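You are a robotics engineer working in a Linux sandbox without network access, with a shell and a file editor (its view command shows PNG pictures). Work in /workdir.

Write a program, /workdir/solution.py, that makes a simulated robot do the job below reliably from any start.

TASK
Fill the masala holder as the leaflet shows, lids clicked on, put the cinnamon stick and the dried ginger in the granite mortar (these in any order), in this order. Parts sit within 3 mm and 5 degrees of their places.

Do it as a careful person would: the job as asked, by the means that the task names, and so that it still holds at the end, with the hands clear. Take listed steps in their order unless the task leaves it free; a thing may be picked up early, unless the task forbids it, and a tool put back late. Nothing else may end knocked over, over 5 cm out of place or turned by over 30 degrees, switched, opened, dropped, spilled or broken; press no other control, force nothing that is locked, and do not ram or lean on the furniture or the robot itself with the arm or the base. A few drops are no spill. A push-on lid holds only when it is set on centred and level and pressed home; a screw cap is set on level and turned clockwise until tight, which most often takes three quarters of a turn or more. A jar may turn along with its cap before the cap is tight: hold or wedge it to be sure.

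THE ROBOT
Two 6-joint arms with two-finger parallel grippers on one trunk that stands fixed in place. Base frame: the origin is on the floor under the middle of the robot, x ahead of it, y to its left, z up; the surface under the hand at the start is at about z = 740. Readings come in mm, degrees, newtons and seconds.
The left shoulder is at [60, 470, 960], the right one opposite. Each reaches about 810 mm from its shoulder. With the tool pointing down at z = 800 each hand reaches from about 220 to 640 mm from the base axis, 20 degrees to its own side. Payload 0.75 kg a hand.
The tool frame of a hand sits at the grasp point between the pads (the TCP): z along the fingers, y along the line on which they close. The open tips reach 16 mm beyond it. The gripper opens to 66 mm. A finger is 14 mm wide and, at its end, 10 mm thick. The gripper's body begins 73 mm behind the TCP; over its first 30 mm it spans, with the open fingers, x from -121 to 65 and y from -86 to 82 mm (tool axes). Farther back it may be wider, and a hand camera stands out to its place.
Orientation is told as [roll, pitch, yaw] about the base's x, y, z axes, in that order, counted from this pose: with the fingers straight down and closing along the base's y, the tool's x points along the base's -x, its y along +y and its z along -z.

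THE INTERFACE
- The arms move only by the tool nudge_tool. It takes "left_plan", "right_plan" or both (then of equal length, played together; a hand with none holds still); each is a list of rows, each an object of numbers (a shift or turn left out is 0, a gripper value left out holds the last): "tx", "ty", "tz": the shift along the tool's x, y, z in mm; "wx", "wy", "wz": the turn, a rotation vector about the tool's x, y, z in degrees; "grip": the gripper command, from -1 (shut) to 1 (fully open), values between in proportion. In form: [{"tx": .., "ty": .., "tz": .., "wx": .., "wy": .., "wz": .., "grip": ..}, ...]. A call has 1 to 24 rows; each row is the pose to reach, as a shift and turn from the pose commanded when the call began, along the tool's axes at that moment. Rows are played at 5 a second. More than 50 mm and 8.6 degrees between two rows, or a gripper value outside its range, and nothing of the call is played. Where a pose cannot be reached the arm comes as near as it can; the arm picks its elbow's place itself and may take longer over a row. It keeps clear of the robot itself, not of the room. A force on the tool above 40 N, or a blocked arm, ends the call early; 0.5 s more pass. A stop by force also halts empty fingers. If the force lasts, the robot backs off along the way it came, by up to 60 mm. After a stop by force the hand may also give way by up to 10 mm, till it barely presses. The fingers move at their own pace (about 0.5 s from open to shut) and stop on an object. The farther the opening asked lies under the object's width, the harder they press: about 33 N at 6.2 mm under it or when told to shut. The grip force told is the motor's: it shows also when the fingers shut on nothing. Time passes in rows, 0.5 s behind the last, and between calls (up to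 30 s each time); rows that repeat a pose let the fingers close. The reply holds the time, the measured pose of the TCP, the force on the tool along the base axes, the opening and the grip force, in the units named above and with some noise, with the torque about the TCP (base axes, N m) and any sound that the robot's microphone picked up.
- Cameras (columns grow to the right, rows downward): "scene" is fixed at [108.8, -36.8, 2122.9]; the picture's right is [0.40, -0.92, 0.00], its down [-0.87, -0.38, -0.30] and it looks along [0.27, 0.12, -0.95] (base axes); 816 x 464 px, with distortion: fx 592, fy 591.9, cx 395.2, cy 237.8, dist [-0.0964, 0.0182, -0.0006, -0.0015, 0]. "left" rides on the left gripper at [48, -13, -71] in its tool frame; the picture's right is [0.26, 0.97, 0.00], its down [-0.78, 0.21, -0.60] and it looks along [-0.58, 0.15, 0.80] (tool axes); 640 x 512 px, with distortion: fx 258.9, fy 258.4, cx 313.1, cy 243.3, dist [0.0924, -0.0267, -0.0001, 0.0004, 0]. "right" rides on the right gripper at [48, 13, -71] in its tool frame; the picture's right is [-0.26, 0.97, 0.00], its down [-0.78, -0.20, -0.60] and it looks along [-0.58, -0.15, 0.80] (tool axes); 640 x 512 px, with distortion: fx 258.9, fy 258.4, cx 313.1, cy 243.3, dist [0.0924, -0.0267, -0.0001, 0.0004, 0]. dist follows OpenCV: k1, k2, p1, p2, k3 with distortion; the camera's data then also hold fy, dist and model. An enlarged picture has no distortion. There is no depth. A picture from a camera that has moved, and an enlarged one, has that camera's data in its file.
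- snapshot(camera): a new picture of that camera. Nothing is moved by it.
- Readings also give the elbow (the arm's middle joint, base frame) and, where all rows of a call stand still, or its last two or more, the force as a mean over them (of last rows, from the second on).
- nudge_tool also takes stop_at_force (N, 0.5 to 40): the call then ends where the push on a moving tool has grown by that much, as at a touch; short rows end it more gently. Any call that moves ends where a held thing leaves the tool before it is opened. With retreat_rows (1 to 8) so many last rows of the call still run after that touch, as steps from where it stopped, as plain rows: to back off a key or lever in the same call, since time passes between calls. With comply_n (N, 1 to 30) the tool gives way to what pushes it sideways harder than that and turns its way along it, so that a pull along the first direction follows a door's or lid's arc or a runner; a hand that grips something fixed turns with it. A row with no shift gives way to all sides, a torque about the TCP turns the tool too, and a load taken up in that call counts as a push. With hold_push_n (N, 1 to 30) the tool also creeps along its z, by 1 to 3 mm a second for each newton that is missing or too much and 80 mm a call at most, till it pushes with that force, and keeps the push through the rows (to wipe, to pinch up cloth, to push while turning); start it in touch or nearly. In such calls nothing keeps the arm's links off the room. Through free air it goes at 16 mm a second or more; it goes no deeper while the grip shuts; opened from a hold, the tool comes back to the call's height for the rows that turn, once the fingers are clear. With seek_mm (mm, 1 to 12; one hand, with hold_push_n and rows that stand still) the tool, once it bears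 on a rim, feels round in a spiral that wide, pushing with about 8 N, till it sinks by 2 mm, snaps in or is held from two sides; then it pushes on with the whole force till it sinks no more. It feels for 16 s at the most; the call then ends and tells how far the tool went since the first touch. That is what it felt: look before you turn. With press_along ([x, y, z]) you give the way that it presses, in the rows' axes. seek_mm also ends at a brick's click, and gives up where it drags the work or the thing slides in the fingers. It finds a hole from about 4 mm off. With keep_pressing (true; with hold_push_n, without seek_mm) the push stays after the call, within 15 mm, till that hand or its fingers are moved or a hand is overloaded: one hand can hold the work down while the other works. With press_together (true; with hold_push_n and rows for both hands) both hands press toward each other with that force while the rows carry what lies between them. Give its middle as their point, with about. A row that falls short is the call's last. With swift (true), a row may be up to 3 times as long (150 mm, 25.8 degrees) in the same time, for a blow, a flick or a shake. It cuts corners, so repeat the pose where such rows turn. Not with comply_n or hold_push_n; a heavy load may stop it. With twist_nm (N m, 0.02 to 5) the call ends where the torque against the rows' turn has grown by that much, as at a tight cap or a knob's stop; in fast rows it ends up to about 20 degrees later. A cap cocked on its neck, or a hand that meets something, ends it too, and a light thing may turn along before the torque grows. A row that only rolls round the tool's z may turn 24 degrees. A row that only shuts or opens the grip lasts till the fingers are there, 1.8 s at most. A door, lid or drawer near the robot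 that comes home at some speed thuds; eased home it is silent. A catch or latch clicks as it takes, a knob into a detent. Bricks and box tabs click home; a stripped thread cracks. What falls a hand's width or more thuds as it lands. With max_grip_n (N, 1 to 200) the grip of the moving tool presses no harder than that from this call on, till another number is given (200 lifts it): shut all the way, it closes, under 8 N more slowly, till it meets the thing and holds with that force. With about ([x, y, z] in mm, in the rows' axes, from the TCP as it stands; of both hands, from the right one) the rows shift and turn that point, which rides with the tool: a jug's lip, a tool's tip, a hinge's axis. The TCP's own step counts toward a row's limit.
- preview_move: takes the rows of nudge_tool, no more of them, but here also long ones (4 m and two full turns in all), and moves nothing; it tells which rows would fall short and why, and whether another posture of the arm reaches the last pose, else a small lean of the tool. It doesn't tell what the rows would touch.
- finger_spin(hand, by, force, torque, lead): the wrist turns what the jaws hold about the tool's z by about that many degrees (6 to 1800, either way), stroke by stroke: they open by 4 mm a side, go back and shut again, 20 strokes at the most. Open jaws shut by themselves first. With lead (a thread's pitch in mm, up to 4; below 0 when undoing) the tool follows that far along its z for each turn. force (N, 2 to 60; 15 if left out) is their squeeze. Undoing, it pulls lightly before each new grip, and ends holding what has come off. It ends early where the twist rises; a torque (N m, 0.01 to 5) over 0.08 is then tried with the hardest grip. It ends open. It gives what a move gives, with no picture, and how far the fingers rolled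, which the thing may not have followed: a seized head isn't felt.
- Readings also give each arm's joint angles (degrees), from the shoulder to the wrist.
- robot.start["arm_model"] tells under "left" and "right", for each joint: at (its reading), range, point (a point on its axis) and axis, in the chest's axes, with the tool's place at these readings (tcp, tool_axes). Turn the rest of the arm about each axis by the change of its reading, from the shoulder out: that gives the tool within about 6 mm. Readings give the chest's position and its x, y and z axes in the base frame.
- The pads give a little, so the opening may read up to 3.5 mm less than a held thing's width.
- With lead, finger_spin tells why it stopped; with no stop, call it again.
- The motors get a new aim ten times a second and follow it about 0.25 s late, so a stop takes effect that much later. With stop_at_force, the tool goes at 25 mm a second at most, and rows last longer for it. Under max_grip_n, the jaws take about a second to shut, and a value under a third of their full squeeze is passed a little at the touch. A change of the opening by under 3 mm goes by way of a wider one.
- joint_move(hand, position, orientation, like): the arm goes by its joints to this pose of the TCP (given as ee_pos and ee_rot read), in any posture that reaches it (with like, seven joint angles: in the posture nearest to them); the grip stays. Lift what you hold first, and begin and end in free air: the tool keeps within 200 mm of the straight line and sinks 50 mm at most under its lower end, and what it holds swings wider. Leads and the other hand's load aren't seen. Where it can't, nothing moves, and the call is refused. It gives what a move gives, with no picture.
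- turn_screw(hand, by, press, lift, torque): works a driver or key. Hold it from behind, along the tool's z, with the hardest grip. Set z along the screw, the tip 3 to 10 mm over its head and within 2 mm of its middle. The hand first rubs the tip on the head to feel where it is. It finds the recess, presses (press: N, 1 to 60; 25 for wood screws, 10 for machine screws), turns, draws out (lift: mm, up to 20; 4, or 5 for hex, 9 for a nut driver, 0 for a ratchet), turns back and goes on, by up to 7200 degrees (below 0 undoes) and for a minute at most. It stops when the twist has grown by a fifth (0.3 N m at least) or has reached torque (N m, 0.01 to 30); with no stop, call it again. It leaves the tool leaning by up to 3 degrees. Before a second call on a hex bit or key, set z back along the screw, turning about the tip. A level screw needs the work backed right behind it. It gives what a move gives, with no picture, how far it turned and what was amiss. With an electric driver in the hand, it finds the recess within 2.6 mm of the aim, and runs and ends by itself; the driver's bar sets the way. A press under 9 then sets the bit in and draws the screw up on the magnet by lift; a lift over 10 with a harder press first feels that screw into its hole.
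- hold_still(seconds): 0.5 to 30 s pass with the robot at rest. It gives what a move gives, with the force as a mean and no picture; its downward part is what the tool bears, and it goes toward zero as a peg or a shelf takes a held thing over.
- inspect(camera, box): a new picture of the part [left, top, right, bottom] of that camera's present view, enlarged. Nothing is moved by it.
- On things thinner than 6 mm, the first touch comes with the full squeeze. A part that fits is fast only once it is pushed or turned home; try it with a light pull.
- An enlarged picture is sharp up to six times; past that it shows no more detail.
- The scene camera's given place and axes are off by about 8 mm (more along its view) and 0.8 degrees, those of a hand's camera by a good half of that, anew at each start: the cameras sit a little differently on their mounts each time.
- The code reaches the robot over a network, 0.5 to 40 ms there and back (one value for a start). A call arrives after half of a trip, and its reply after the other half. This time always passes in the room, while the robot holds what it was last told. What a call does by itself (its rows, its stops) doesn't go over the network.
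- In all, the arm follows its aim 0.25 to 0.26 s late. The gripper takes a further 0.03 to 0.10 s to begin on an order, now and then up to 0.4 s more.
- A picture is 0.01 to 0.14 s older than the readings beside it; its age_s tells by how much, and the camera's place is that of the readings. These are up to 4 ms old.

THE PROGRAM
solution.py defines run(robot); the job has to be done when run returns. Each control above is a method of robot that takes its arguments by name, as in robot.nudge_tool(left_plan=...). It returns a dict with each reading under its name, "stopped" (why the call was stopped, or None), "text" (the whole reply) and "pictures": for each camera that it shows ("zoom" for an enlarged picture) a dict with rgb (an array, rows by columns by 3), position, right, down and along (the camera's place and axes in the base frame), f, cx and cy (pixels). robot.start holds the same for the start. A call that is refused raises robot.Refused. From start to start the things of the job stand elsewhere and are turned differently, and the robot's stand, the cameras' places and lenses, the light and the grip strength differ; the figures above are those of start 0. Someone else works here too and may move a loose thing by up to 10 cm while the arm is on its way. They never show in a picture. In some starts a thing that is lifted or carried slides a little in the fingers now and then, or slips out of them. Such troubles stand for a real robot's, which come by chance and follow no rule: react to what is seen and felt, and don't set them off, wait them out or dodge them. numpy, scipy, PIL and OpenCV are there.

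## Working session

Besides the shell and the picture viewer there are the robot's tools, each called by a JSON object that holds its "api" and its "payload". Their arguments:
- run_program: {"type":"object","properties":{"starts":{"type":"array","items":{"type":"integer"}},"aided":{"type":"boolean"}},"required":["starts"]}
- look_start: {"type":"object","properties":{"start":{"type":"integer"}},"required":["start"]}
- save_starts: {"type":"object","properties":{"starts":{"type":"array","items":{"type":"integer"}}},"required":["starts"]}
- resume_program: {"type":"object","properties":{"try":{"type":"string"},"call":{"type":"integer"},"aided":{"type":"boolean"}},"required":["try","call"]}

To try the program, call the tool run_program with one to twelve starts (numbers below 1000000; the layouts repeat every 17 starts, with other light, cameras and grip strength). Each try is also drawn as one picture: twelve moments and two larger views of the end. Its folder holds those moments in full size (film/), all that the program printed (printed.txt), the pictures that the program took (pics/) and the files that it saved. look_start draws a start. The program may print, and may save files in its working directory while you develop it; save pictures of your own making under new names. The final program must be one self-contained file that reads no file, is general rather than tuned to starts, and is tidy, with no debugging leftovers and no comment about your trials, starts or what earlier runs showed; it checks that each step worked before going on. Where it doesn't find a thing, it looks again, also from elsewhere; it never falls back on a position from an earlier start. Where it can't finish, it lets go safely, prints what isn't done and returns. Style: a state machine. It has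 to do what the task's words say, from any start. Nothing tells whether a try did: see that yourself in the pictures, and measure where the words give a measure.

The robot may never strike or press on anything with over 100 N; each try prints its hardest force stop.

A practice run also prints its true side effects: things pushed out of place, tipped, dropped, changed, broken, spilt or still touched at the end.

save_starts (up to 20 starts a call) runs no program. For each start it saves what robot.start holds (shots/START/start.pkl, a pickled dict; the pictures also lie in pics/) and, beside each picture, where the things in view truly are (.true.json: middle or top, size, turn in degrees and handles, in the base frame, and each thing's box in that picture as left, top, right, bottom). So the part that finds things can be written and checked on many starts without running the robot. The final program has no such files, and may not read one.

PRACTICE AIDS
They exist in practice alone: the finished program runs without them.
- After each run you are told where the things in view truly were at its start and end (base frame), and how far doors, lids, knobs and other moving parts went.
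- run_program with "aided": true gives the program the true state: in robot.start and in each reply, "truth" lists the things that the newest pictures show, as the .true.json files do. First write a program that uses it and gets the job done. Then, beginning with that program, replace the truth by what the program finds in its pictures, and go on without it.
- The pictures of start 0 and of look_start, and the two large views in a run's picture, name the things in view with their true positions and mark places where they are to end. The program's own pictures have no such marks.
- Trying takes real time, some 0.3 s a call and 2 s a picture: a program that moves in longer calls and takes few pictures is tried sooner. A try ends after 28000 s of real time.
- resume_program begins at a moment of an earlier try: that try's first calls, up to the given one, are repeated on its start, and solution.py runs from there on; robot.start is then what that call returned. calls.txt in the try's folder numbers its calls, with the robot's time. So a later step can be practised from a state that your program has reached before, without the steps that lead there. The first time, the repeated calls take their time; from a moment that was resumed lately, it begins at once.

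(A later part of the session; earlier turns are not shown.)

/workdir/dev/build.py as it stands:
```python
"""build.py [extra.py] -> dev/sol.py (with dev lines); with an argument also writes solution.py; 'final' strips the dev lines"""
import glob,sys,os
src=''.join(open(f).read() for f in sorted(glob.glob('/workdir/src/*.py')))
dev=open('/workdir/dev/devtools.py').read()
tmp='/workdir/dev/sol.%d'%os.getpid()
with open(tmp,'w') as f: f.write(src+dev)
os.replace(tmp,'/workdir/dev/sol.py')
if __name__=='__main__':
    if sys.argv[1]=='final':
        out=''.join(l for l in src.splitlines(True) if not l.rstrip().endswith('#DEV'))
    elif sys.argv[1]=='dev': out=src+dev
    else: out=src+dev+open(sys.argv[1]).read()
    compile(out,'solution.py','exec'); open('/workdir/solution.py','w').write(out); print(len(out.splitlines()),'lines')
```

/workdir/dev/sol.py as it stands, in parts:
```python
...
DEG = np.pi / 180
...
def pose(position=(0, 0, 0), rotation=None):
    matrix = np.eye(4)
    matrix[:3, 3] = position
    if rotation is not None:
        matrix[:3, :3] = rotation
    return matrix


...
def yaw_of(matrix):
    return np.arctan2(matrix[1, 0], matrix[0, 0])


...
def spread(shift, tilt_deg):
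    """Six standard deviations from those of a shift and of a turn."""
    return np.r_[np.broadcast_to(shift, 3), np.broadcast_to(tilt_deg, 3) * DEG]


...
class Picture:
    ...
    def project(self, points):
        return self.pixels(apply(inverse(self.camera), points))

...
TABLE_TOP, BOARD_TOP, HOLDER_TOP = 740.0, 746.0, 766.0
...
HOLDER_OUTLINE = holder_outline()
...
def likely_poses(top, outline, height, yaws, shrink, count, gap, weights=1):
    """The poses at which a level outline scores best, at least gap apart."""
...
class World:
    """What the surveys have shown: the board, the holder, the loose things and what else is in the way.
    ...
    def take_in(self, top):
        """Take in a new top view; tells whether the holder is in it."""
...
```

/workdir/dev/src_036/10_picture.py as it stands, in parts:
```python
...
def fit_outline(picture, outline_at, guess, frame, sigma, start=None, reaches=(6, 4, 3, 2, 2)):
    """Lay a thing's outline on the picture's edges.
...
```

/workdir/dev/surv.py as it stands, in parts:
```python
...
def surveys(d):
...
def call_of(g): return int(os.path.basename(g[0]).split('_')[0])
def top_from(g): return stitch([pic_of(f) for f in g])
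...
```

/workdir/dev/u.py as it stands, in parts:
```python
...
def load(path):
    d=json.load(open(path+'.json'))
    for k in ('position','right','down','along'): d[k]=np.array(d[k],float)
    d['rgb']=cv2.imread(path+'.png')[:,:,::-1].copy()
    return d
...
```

View /workdir/runs/038_start1153/pics/000_scene.png

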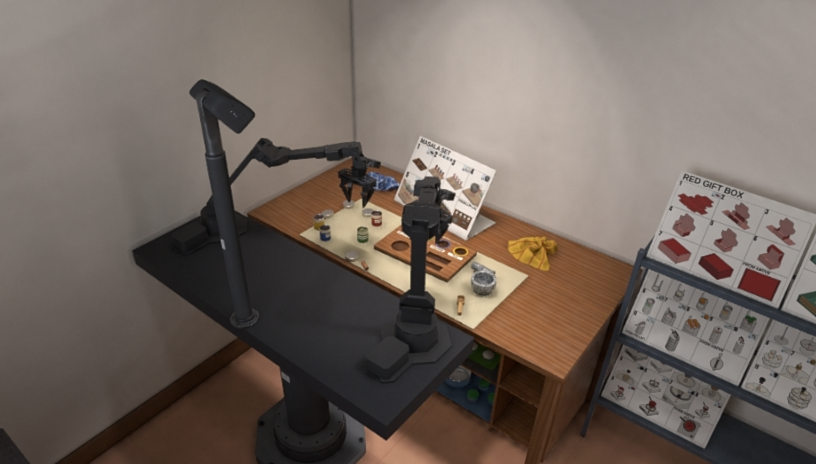

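```bash
cd /workdir; cat dev/surv.py; head -30 runs/038_start1153/calls.txt; cat dev/pp.py
```

```text
"""top views of a run's surveys"""
import build
from sol import *
from u import *
import glob,os,json
def pic_of(f):
    j=json.load(open(f[:-4]+'.json')); j['rgb']=cv2.imread(f)[:,:,::-1].copy(); return Picture.of(j)
def surveys(d):
    files=sorted(glob.glob(d+'/pics/*zoom*.png'),key=lambda f:int(os.path.basename(f).split('_')[0]))
    groups=[]; last=-5
    for f in files:
        c=int(os.path.basename(f).split('_')[0])
        if c!=last+1: groups.append([])
        groups[-1].append(f); last=c
    n=len(groups[0]); out=[]
    for g in groups: out+=[g[i:i+n] for i in range(0,len(g),n)]
    return out
def call_of(g): return int(os.path.basename(g[0]).split('_')[0])
def top_from(g): return stitch([pic_of(f) for f in g])
def mark(im,top,pts,col):
    for u,v in top.project(pts): cv2.circle(im,(int(u*16),int(v*16)),12,col,-1,cv2.LINE_AA,4)
1 2.2 s joint_move
2 4.2 s nudge_tool
3 7.2 s nudge_tool
4 8.1 s joint_move
5 10.2 s nudge_tool
6 13.4 s nudge_tool
7 13.4 s inspect
8 13.5 s inspect
9 13.5 s inspect
10 13.6 s inspect
11 15.4 s inspect
12 15.5 s inspect
13 15.5 s inspect
14 15.6 s inspect
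15 17.4 s inspect
16 17.4 s inspect
17 17.5 s inspect
18 17.5 s inspect
19 19.3 s inspect
20 19.3 s inspect
21 19.4 s inspect
22 19.4 s inspect
23 21.1 s inspect
24 21.2 s inspect
25 21.2 s inspect
26 21.3 s inspect
27 23.1 s inspect
28 23.2 s inspect
29 23.2 s inspect
30 23.3 s inspect
"""pp.py run ncols width name.. : plain pictures side by side"""
import sys,glob,cv2,numpy as np
d='/workdir/runs/'+sys.argv[1]; n=int(sys.argv[2]); w=int(sys.argv[3]); ims=[]
for c in sys.argv[4:]:
    im=cv2.imread(glob.glob(f'{d}/pics/{int(c):03d}_*.png')[0])[:400]; im=cv2.resize(im,(w,w*400//640),interpolation=cv2.INTER_AREA)
    cv2.putText(im,c,(4,16),0,0.55,(0,255,255),2); ims.append(im)
while len(ims)%n: ims.append(ims[0]*0)
cv2.imwrite('/tmp/m.png',np.vstack([np.hstack(ims[i:i+n]) for i in range(0,len(ims),n)]))
```

```bash
cd /workdir; cat > /tmp/a.py <<'E'
from surv import *
d='/workdir/runs/038_start1153'
g=surveys(d)
print(len(g),[len(x) for x in g][:3])
files=g[0][:4]
top=top_from(files)
cv2.imwrite('/tmp/m.png',cv2.resize(top.rgb[:,:,::-1],None,fx=0.6,fy=0.6))
w=World()
print(w.take_in(top))
sigma = spread((10, 10, 25), (0.8, 0.8, 3))
for guess in likely_poses(top, HOLDER_OUTLINE[::4], HOLDER_TOP, np.arange(-180,181,2)*DEG, 4, 6, 6):
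    fit=fit_outline(top, HOLDER_OUTLINE.moved, guess, guess, sigma, reaches=(8, 6, 4, 3, 2, 2))
    print(guess[:3,3], yaw_of(guess)/DEG, fit.pose[:3,3], yaw_of(fit.pose)/DEG, fit.support, fit.count, fit.strength)
import json
print(json.load(open(d+'/pics/000_scene.json')))
E
./py /tmp/a.py; cat src/10_picture.py
```

```text
4 [13, 12, 12]
False
[ 517.24 -122.57  766.  ] -88.00000030677897 [ 516.92 -122.53  765.14] -87.25894715852759 0.4217760507739215 211 0.29189898438175954
[ 514.48 -128.08  766.  ] -88.00000030677897 [ 516.58 -122.77  765.45] -87.26687479359194 0.42376355834515667 212 0.29352901977962165
[ 508.97 -125.33  766.  ] -84.00000260712218 [ 487.71 -141.65  787.61] -86.90341905033165 0.22853502746631002 114 0.15473403732209512
[257.95 172.58 766.  ] 90.00000250447806 [258.6  174.8  765.62] 89.21562316404479 0.08129720318697044 34 0.03112914527700793
[257.95 139.48 766.  ] 90.00000250447806 [257.81 140.11 766.18] 89.79636006333098 0.0928186103563178 38 0.04108405153379981
[260.71 158.79 766.  ] 90.00000250447806 [262.31 159.85 765.72] 91.14479463020093 0.08991181490383447 38 0.03278762014985532
{'position': [-988.4, -1217.7, 2092.1], 'right': [0.6369, -0.7709, 0.0], 'down': [-0.4371, -0.3611, -0.8238], 'along': [0.635, 0.5247, -0.5669], 'f': 592.0, 'cx': 395.2, 'cy': 237.8, 'fy': 591.9, 'dist': [-0.0964, 0.0182, -0.0006, -0.0015, 0], 'model': 'radial', 'age_s': 0.07}

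# ---------------------------------------------------------------- pictures and outline fitting

BINS = 12
ANY_WEIGHTS = np.array([0.35, 1, 1], np.float32)


class Picture:
    """A picture with its lens, its camera's pose and maps of its edges."""

    def __init__(self, rgb, focal, centre, camera, distortion=None):
        self.rgb, self.camera = rgb, camera
        self.focal, self.centre = np.asarray(focal, float), np.asarray(centre, float)
        self.distortion = np.zeros(5) if distortion is None else np.asarray(distortion, float)
        self.maps = {}

    @classmethod
    def of(cls, data):
        left, _, right = np.linalg.svd(np.stack([data["right"], data["down"], data["along"]], 1))
        return cls(data["rgb"], (data["f"], data.get("fy") or data["f"]), (data["cx"], data["cy"]),
                   pose(data["position"], left @ right), data.get("dist"))

    def smooth(self):
        return cv2.GaussianBlur(self.rgb.astype(np.float32), (0, 0), 0.7)

    def halved(self):
        rgb = cv2.resize(self.rgb, None, fx=0.5, fy=0.5, interpolation=cv2.INTER_AREA)
        return Picture(rgb, self.focal / 2, self.centre / 2 - 0.25, self.camera, self.distortion)

    def pixels(self, points):
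        """Project points that are given in the camera's frame."""
        depth = np.maximum(points[..., 2], 1e-3)
        x, y = points[..., 0] / depth, points[..., 1] / depth
        k1, k2, p1, p2, _ = self.distortion
        r2 = np.minimum(x * x + y * y, 2.8)
        gain = 1 + k1 * r2 + k2 * r2 * r2
        bent = [x * gain + 2 * p1 * x * y + p2 * (r2 + 2 * x * x), y * gain + p1 * (r2 + 2 * y * y) + 2 * p2 * x * y]
        return np.stack(bent, -1) * self.focal + self.centre

    def project(self, points):
        return self.pixels(apply(inverse(self.camera), points))

    def ground(self, pixel, height):
        """The point at this height that an undistorted pixel shows."""
        ray = self.camera[:3, :3] @ np.r_[(np.asarray(pixel) - self.centre) / self.focal, 1]
        return self.camera[:3, 3] + ray * (height - self.camera[2, 3]) / ray[2]

    def from_plane(self, height):
        """The homography from places on a level plane to undistorted pixels."""
        lens = np.array([[self.focal[0], 0, self.centre[0]], [0, self.focal[1], self.centre[1]], [0, 0, 1]])
        return lens @ (inverse(self.camera) @ flat(0, 0, height))[:3, [0, 1, 3]]

    def inside(self, pixels, margin=4):
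        return ((pixels > margin) & (pixels < np.array(self.rgb.shape[1::-1]) - 1 - margin)).all(-1)

    def sample(self, pixels):
        table = np.atleast_2d(pixels.reshape(-1, pixels.shape[-2], 2)).astype(np.float32)
        found = cv2.remap(self.smooth, table, None, cv2.INTER_LINEAR, borderMode=cv2.BORDER_REPLICATE)
        return found.reshape(*pixels.shape[:-1], 3)

    def edge_maps(self, shrink):
        """For each direction, how clearly an edge of that direction runs through each cell (0..255)."""
        if shrink not in self.maps:
            rows, columns = self.rgb.shape[0] // shrink, self.rgb.shape[1] // shrink
            whole_cells = self.smooth[:rows * shrink, :columns * shrink]
            tones = tone(cv2.resize(whole_cells, (columns, rows), interpolation=cv2.INTER_AREA)) * ANY_WEIGHTS
            dx, dy = (cv2.Sobel(tones, cv2.CV_32F, *order, scale=0.25) for order in ((1, 0), (0, 1)))
            xx, yy, xy = (cv2.transform(a * b, np.ones((1, 3))) for a, b in ((dx, dx), (dy, dy), (dx, dy)))
            total = xx + yy + 1e-9
            strength = total / (total + 0.09 ** 2)
            maps = []
            for angle in np.arange(BINS) * 2 * np.pi / BINS:
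                match = ((xx - yy) * np.float32(np.cos(angle)) + xy * np.float32(2 * np.sin(angle))) / total
                maps.append((255 * strength * np.clip(3 * match - 1.8, 0, 1)).astype(np.uint8))
            self.maps[shrink] = np.stack(maps)
        return self.maps[shrink]


def tone(rgb):
    """Log brightness and two log colour ratios: a change of light moves only the first."""
    red, green, blue = np.moveaxis(np.log(np.asarray(rgb, np.float32) + 12), -1, 0)
    return np.stack([(red + green + blue) / 3, 2 * (red - green), 2 * (green - blue)], -1)


@dataclass
class Outline:
    """Points on a thing's edges, the direction across each edge, and the change of tone along that."""
    points: np.ndarray
    along: np.ndarray
    across: np.ndarray
    change: np.ndarray

    def __add__(self, other):
        return joined([self, other])

    def __getitem__(self, chosen):
        return Outline(*(part[chosen] for part in vars(self).values()))

    def moved(self, matrix):
        back = matrix[:3, :3].T
        return Outline(apply(matrix, self.points), self.along @ back, self.across @ back, self.change)


def joined(outlines):
    return Outline(*(np.concatenate(parts) for parts in zip(*(vars(outline).values() for outline in outlines))))


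ANY_CHANGE, DARKER, GREYER = (0, 0, 0), (-1, 0, 0), (0, -0.45, -0.9)


def make_outline(points, along, across, change):
    return Outline(points, *(unit(np.asarray(part, float)) + 0 * points for part in (along, across, change)))


def circle(centre, radius, change=ANY_CHANGE, spacing=3.0):
    angles = np.linspace(0, 2 * np.pi, int(2 * np.pi * radius / spacing), endpoint=False)
    out = np.stack([np.cos(angles), np.sin(angles), 0 * angles], 1)
    return make_outline(np.asarray(centre) + radius * out, np.cross(UP, out), -out, change)


def line(first, last, across, change=ANY_CHANGE, spacing=3.0):
    first, last = np.asarray(first, float), np.asarray(last, float)
    count = max(1, round(np.linalg.norm(last - first) / spacing))
    parts = (np.arange(count)[:, None] + 0.5) / count
    return make_outline(first + parts * (last - first), last - first, across, change)


def rectangle(centre, length, width, change=ANY_CHANGE, spacing=3.0, corner=1.0):
    sides = []
    for out, half, half_side in (((1, 0, 0), length / 2, width / 2), ((0, 1, 0), width / 2, length / 2)):
        for sign in (1, -1):
            middle, side = centre + sign * half * np.array(out), np.cross(UP, out) * (half_side - corner)
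            sides.append(line(middle - side, middle + side, -sign * np.array(out), change, spacing))
    return joined(sides)


def draw(picture, outline):
    """Pixels and pixel normals of an outline that is given in the camera's frame."""
    pixels = picture.pixels(outline.points)
    tangent = picture.pixels(outline.points + 0.2 * outline.along) - pixels
    normals = unit(tangent[:, ::-1] * [-1, 1])
    inward = picture.pixels(outline.points + 0.2 * outline.across) - pixels
    return pixels, normals * np.where((normals * inward).sum(1) < 0, -1, 1)[:, None]


def direction_bins(normals):
    return np.round(np.arctan2(normals[:, 1], normals[:, 0]) / np.pi * BINS).astype(int) % BINS


def edge_scores(picture, outline, shifts, shrink):
    """How well an outline (camera frame) lies on edges after each of these shifts (0..1)."""
    maps = picture.edge_maps(shrink)
    bins = direction_bins(draw(picture, outline)[1])
    cells = np.floor((picture.pixels(outline.points + shifts[:, None]) + 0.5) / shrink).astype(int)
    cells = np.clip(cells, 0, np.array(maps.shape[:0:-1]) - 1)
    return maps[bins, cells[..., 1], cells[..., 0]].mean(1) / 255


def nearest_edges(picture, pixels, normals, change, reach):
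    """The offset along each normal to the best edge within reach, and that edge's contrast."""
    offsets = np.arange(-reach - 2, reach + 3.0)
    path = pixels[:, None] + offsets[None, :, None] * normals[:, None]
    aside = 1.4 * normals[:, None, ::-1] * [-1, 1]
    profile = picture.sample(np.stack([path - aside, path, path + aside])).mean(0)
    tones, brightness = tone(profile), profile.mean(-1) + 12
    tones[..., 0] = brightness / brightness.mean(1, keepdims=True)
    slope = tones[:, 2:] - tones[:, :-2]
    height = np.where(change.any(1)[:, None], (slope * change[:, None]).sum(-1),
                      np.linalg.norm(slope * ANY_WEIGHTS, axis=-1))
    middle = height[:, 1:-1]
    contrast = np.maximum(middle, 0) * (middle >= height[:, 2:]) * (middle > height[:, :-2])
    contrast *= np.minimum(1, brightness[:, 2:-2] / 110)
    best = (contrast / (contrast + 0.15) * np.exp(-0.5 * (offsets[2:-2] / reach) ** 2)).argmax(1)
    rows = np.arange(len(best))
    before, top, after = (height[rows, best + k] for k in range(3))
    fine = np.clip(0.5 * (before - after) / (before - 2 * top + after - 1e-9), -0.5, 0.5)
    return best - reach + fine, contrast[rows, best]


@dataclass
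class Fit:
    """Of an outline's visible points, count lie on an edge; support is their share, strength weighs it by contrast.

    weakest is the share among the edges of the direction that fits worst: a straight edge alone gives none.
    """
    pose: np.ndarray
    visible: int = 0
    count: int = 0
    support: float = 0.0
    strength: float = 0.0
    weakest: float = 0.0


def fit_outline(picture, outline_at, guess, frame, sigma, start=None, reaches=(6, 4, 3, 2, 2)):
    """Lay a thing's outline on the picture's edges.

    outline_at(pose) gives the visible outline in the world. The thing moves from the guess by a
    step along and about the frame's axes, which is expected to be as large as sigma.
    """
    to_camera = inverse(picture.camera) @ frame
    from_frame = inverse(frame) @ guess
    six = np.zeros(6) if start is None else np.array(start, float)
    prior = np.diag(1 / np.asarray(sigma) ** 2)
    for index, reach in enumerate(reaches):
        if index % 3 == 0:
            local = outline_at(frame @ step(six) @ from_frame).moved(inverse(frame @ step(six)))
        seen = local.moved(to_camera @ step(six))
        visible = picture.inside(picture.pixels(seen.points)) & (seen.points[:, 2] > 15)
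        if visible.sum() < 8:
            return Fit(guess)
        seen, drawn_at = seen[visible], six
        pixels, normals = draw(picture, seen)
        offsets, contrast = nearest_edges(picture, pixels, normals, seen.change, reach)
        clear = np.clip(contrast / 0.04 - 0.5, 0, 1)
        nudged = picture.pixels(seen.points + 0.01 * to_camera[:3, :3].T[:, None])
        by_shift = ((nudged - pixels) * normals).sum(-1).T / 0.01
        slopes = np.c_[by_shift, np.cross(local.points[visible] @ turn(six[3:]).T, by_shift)]
        for _ in range(4):
            miss = offsets - slopes @ (six - drawn_at)
            weights = clear / (1 + (miss / (0.4 * reach)) ** 2) ** 2
            information = slopes.T @ (slopes * weights[:, None])
            six = six + np.linalg.solve(information + prior, slopes.T @ (weights * miss) - prior @ six)
    on_edge = clear * (np.abs(miss) < 1.2)
    shares = np.linalg.solve(normals.T @ normals + 1e-6 * np.eye(2), normals.T @ (normals * on_edge[:, None]))
    return Fit(frame @ step(six) @ from_frame, len(on_edge), int(on_edge.sum()), on_edge.mean(),
               (on_edge * contrast / (contrast + 0.15)).mean(), np.linalg.eigvals(shares).real.min())


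def search_outline(picture, outline_at, guess, frame, sigma, ranges, shrink=2, tries=3):
    """Try a grid of steps (one range for each of the six), then fit from the best few of them."""
    shifts = np.array(list(itertools.product(*ranges[:3])), float)
    to_camera = inverse(picture.camera)
    from_frame = inverse(frame) @ guess
    steps, scores = [], []
    for swing in itertools.product(*ranges[3:]):
        outline = outline_at(frame @ pose(rotation=turn(swing)) @ from_frame).moved(to_camera)
        outline = outline[picture.inside(picture.pixels(outline.points))]
        if len(outline.points) >= 8:
            outline = outline[::1 + len(outline.points) // 110]
            scores.append(edge_scores(picture, outline, shifts @ (to_camera @ frame)[:3, :3].T, shrink))
            steps.append(np.c_[shifts, np.tile(swing, (len(shifts), 1))])
    best = Fit(guess)
    if steps:
        steps = np.vstack(steps)
        scores = np.concatenate(scores) - 0.004 * ((steps / sigma) ** 2).sum(1)
        for _ in range(tries):
            start = steps[scores.argmax()]
            fit = fit_outline(picture, outline_at, guess, frame, sigma, start, (2 * shrink, shrink + 1, 3, 2, 2))
            best = max(best, fit, key=lambda each: each.strength)
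            scores[np.linalg.norm((steps - start) / spread(3.5, 7), axis=1) < 1] = -1
    return best
```

View /tmp/m.png

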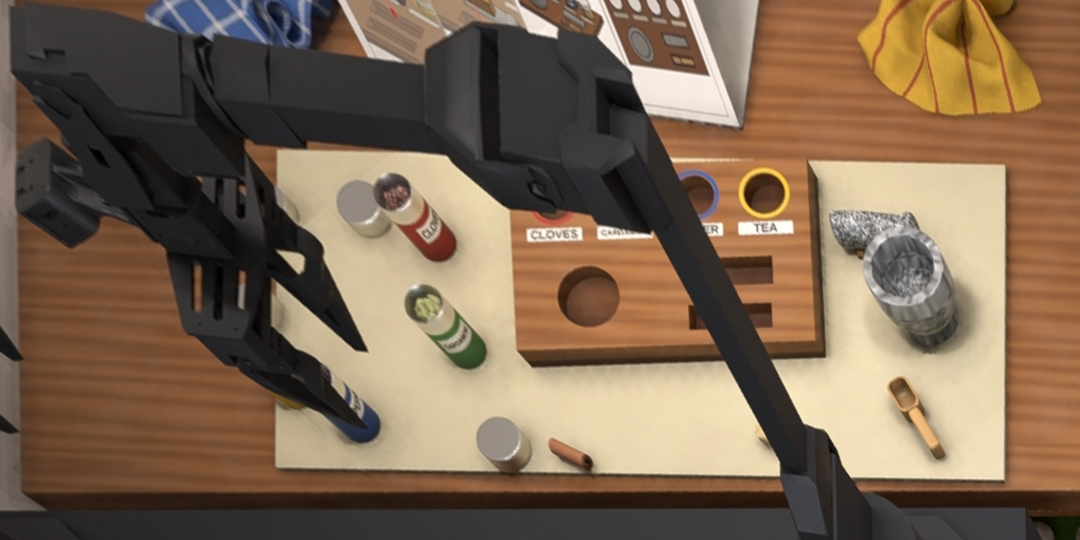

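View /workdir/runs/038_start1155/film.png

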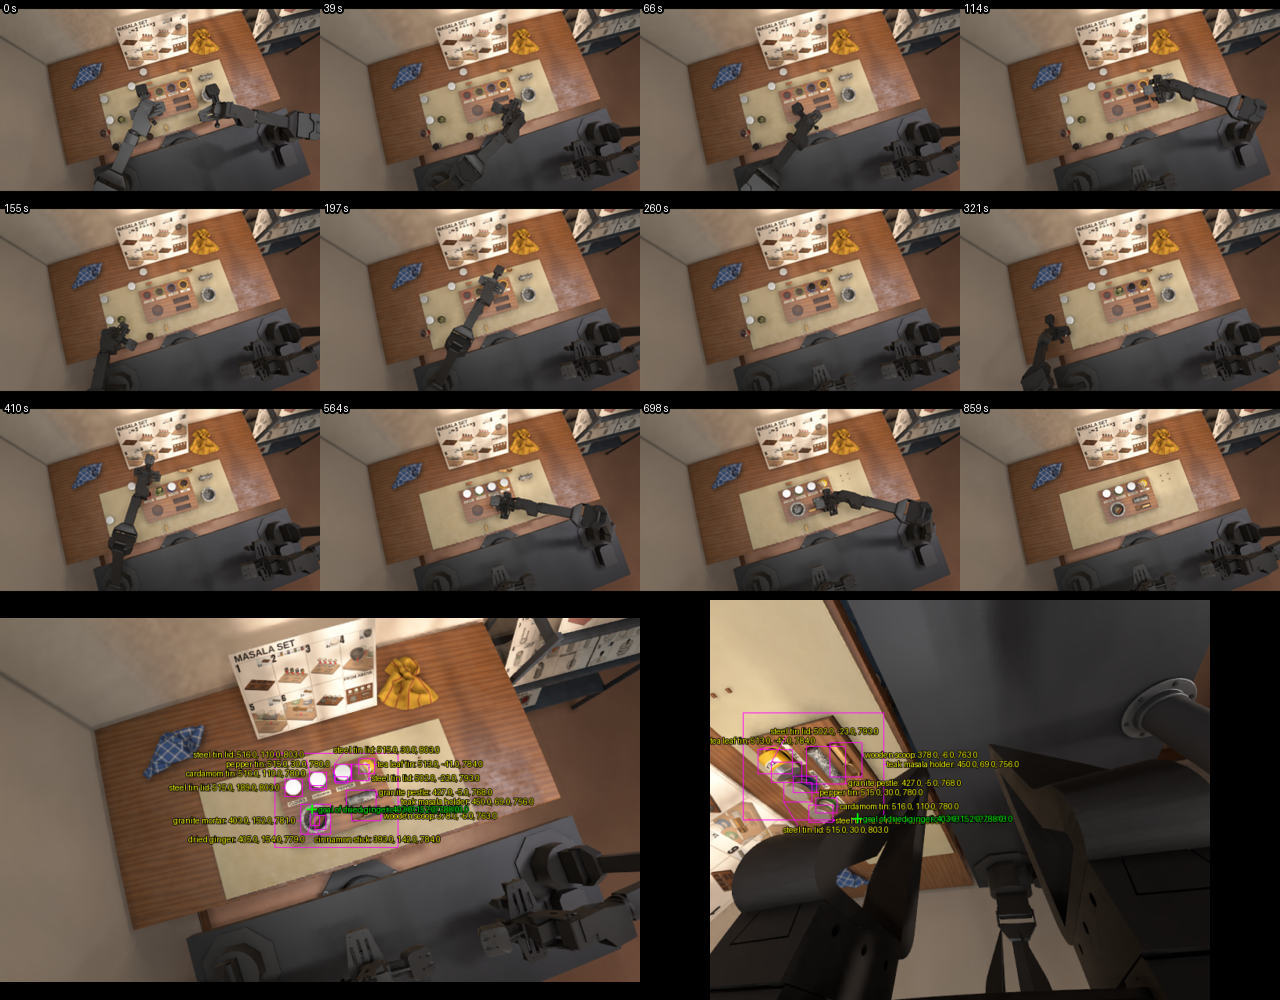

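```bash
cd /workdir; cat runs/038_start1155/printed.txt; wc -l runs/038_start1155/calls.txt; ls runs/038_start1155/film; cat > /tmp/a.py <<'E'
from surv import *
d='/workdir/runs/038_start1155'
g=surveys(d)
print(len(g),[(call_of(x),len(x)) for x in g])
E
./py /tmp/a.py; ls runs/038_start1155/pics/*.png | grep -v zoom | xargs -n1 basename | tr '\n' ' '
```

```text
644 runs/038_start1155/calls.txt
00_0s.png
01_39s.png
02_66s.png
03_114s.png
04_155s.png
05_197s.png
06_260s.png
07_321s.png
08_410s.png
09_564s.png
10_698s.png
11_859s.png
19 [(9, 14), (77, 14), (123, 14), (166, 8), (175, 6), (205, 11), (217, 3), (245, 14), (287, 14), (327, 14), (372, 14), (411, 14), (442, 14), (477, 14), (516, 14), (575, 14), (616, 14), (646, 14), (678, 14)]
000_left.png 000_right.png 000_scene.png 025_left.png 029_left.png 035_left.png 038_left.png 042_left.png 045_left.png 048_left.png 052_right.png 056_right.png 060_right.png 064_right.png 067_right.png 071_right.png 075_right.png 094_left.png 096_left.png 106_left.png 121_left.png 140_left.png 142_left.png 149_left.png 163_left.png 182_left.png 184_left.png 191_left.png 203_left.png 222_left.png 224_left.png 234_left.png 243_left.png 262_left.png 264_left.png 270_left.png 285_left.png 304_left.png 306_left.png 312_left.png 325_left.png 343_left.png 345_left.png 352_left.png 370_left.png 388_left.png 391_left.png 396_left.png 408_left.png 426_right.png 428_right.png 434_right.png 457_left.png 459_left.png 466_left.png 475_left.png 492_right.png 494_right.png 501_right.png 514_right.png 532_right.png 534_right.png 544_right.png 573_right.png 591_left.png 593_left.png 601_left.png 614_left.png 631_left.png 633_left.png 640_left.png 663_left.png 665_left.png 672_left.png 
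```

```bash
cd /workdir; cat > /tmp/a.py <<'E'
from surv import *
d='/workdir/runs/038_start1155'
g=[x for x in surveys(d) if call_of(x) in (411,442,477,516,575,678)]
ims=[]
for x in g:
    top=top_from(x)
    p=top.project(np.array([450,0,766.])).astype(int)
    im=top.rgb[p[1]-200:p[1]+200,p[0]-380:p[0]+380,::-1].copy()
    cv2.putText(im,str(call_of(x)),(4,26),0,0.8,(0,255,255),2)
    ims.append(cv2.resize(im,None,fx=0.75,fy=0.75))
cv2.imwrite('/tmp/m2.png',np.vstack([np.hstack(ims[i:i+2]) for i in range(0,6,2)]))
E
./py /tmp/a.py; ./py dev/pp.py 038_start1155 3 420 426 428 434 492 494 501 514 532 534; sed -n 400,545p runs/038_start1155/calls.txt | grep -v inspect | tr '\n' ';'
```

```text
400 567.6 s nudge_tool;401 571.8 s nudge_tool;416 581.8 s nudge_tool;417 581.9 s snapshot;418 583.7 s nudge_tool;419 583.7 s snapshot;420 585.3 s nudge_tool;421 586.2 s nudge_tool;422 587.5 s nudge_tool;423 593.2 s nudge_tool;424 596.4 s nudge_tool;425 596.4 s snapshot;426 599.1 s nudge_tool;427 599.8 s nudge_tool;428 601.0 s nudge_tool;429 602.3 s nudge_tool;430 603.4 s nudge_tool;431 604.3 s nudge_tool;432 605.5 s nudge_tool;433 607.2 s nudge_tool;434 607.2 s snapshot;435 611.6 s nudge_tool;450 618.6 s nudge_tool;451 618.6 s snapshot;452 620.5 s nudge_tool;453 620.5 s snapshot;454 622.1 s nudge_tool;455 623.0 s nudge_tool;456 624.1 s nudge_tool;457 630.1 s nudge_tool;458 631.5 s nudge_tool;459 631.5 s snapshot;460 633.9 s nudge_tool;461 635.0 s nudge_tool;462 635.8 s nudge_tool;463 636.5 s nudge_tool;464 637.2 s nudge_tool;465 637.9 s nudge_tool;466 639.0 s nudge_tool;467 639.8 s nudge_tool;468 640.5 s nudge_tool;469 641.4 s nudge_tool;470 642.5 s nudge_tool;471 644.3 s nudge_tool;472 644.3 s snapshot;473 649.0 s nudge_tool;488 657.0 s nudge_tool;489 658.1 s nudge_tool;490 658.1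 s snapshot;491 659.9 s nudge_tool;492 660.0 s snapshot;493 661.3 s nudge_tool;494 662.0 s nudge_tool;495 662.8 s nudge_tool;496 663.5 s nudge_tool;497 664.4 s nudge_tool;498 665.5 s nudge_tool;499 671.6 s nudge_tool;500 674.1 s nudge_tool;501 674.1 s snapshot;502 676.5 s nudge_tool;503 677.6 s nudge_tool;504 678.3 s nudge_tool;505 679.1 s nudge_tool;506 679.8 s nudge_tool;507 680.5 s nudge_tool;508 681.2 s nudge_tool;509 682.3 s nudge_tool;510 683.1 s nudge_tool;511 683.9 s nudge_tool;512 684.6 s nudge_tool;513 685.3 s nudge_tool;514 686.0 s nudge_tool;515 686.8 s nudge_tool;516 687.5 s nudge_tool;517 688.2 s nudge_tool;518 688.9 s nudge_tool;519 689.6 s nudge_tool;520 690.4 s nudge_tool;521 691.1 s nudge_tool;522 692.0 s nudge_tool;523 692.7 s nudge_tool;524 693.5 s nudge_tool;525 694.7 s nudge_tool;526 695.6 s nudge_tool;527 696.7 s nudge_tool;528 698.5 s nudge_tool;529 698.5 s snapshot;530 703.1 s nudge_tool;545 713.5 s nudge_tool;
```

View /tmp/m2.png

```text
The path /tmp/m2.png does not exist. Please provide a valid path.
```

View /tmp/m.png

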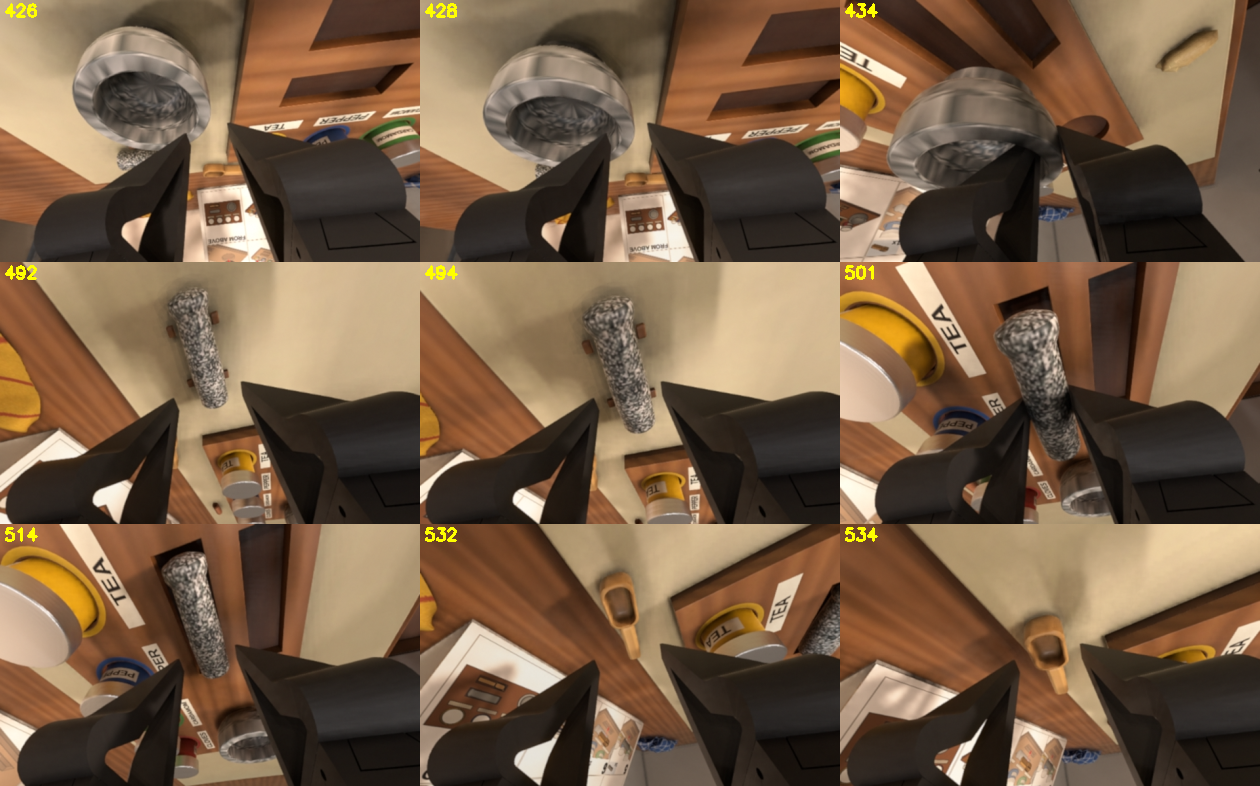

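```bash
cd /workdir; cat > /tmp/a.py <<'E'
from surv import *
d='/workdir/runs/038_start1155'
g=[x for x in surveys(d) if call_of(x) in (516,575)]
ims=[]
for x in g:
    top=top_from(x)
    p=top.project(np.array([500,-20,766.])).astype(int)
    im=top.rgb[p[1]-260:p[1]+260,p[0]-300:p[0]+300,::-1].copy()
    cv2.putText(im,str(call_of(x)),(4,26),0,0.8,(0,255,255),2)
    ims.append(im)
cv2.imwrite('/tmp/m2.png',np.hstack(ims))
E
./py /tmp/a.py 2>&1; ./py dev/pp.py 038_start1155 2 600 532 534 544 573; ls /tmp/m2.png; cat runs/038_start1155/pics/{532,534,544}_right.json
```

```text
{"position": [566.4, -201.8, 880.3], "right": [-0.886, 0.443, 0.1368], "down": [0.3178, 0.3655, 0.8749], "along": [0.3376, 0.8186, -0.4646], "f": 258.9, "cx": 313.1, "cy": 243.3, "fy": 258.4, "dist": [0.0924, -0.0267, -0.0001, 0.0004, 0], "model": "radial", "age_s": 0.035}{"position": [566.3, -202.9, 835.1], "right": [-0.8828, 0.4503, 0.1341], "down": [0.3188, 0.3643, 0.875], "along": [0.3451, 0.8151, -0.4652], "f": 258.9, "cx": 313.1, "cy": 243.3, "fy": 258.4, "dist": [0.0924, -0.0267, -0.0001, 0.0004, 0], "model": "radial", "age_s": 0.028}{"position": [366.2, -63.7, 864.6], "right": [-0.9615, 0.2384, 0.1371], "down": [0.2313, 0.4315, 0.8719], "along": [0.1488, 0.8701, -0.47], "f": 258.9, "cx": 313.1, "cy": 243.3, "fy": 258.4, "dist": [0.0924, -0.0267, -0.0001, 0.0004, 0], "model": "radial", "age_s": 0.041}ls: cannot access '/tmp/m2.png': No such file or directory
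```

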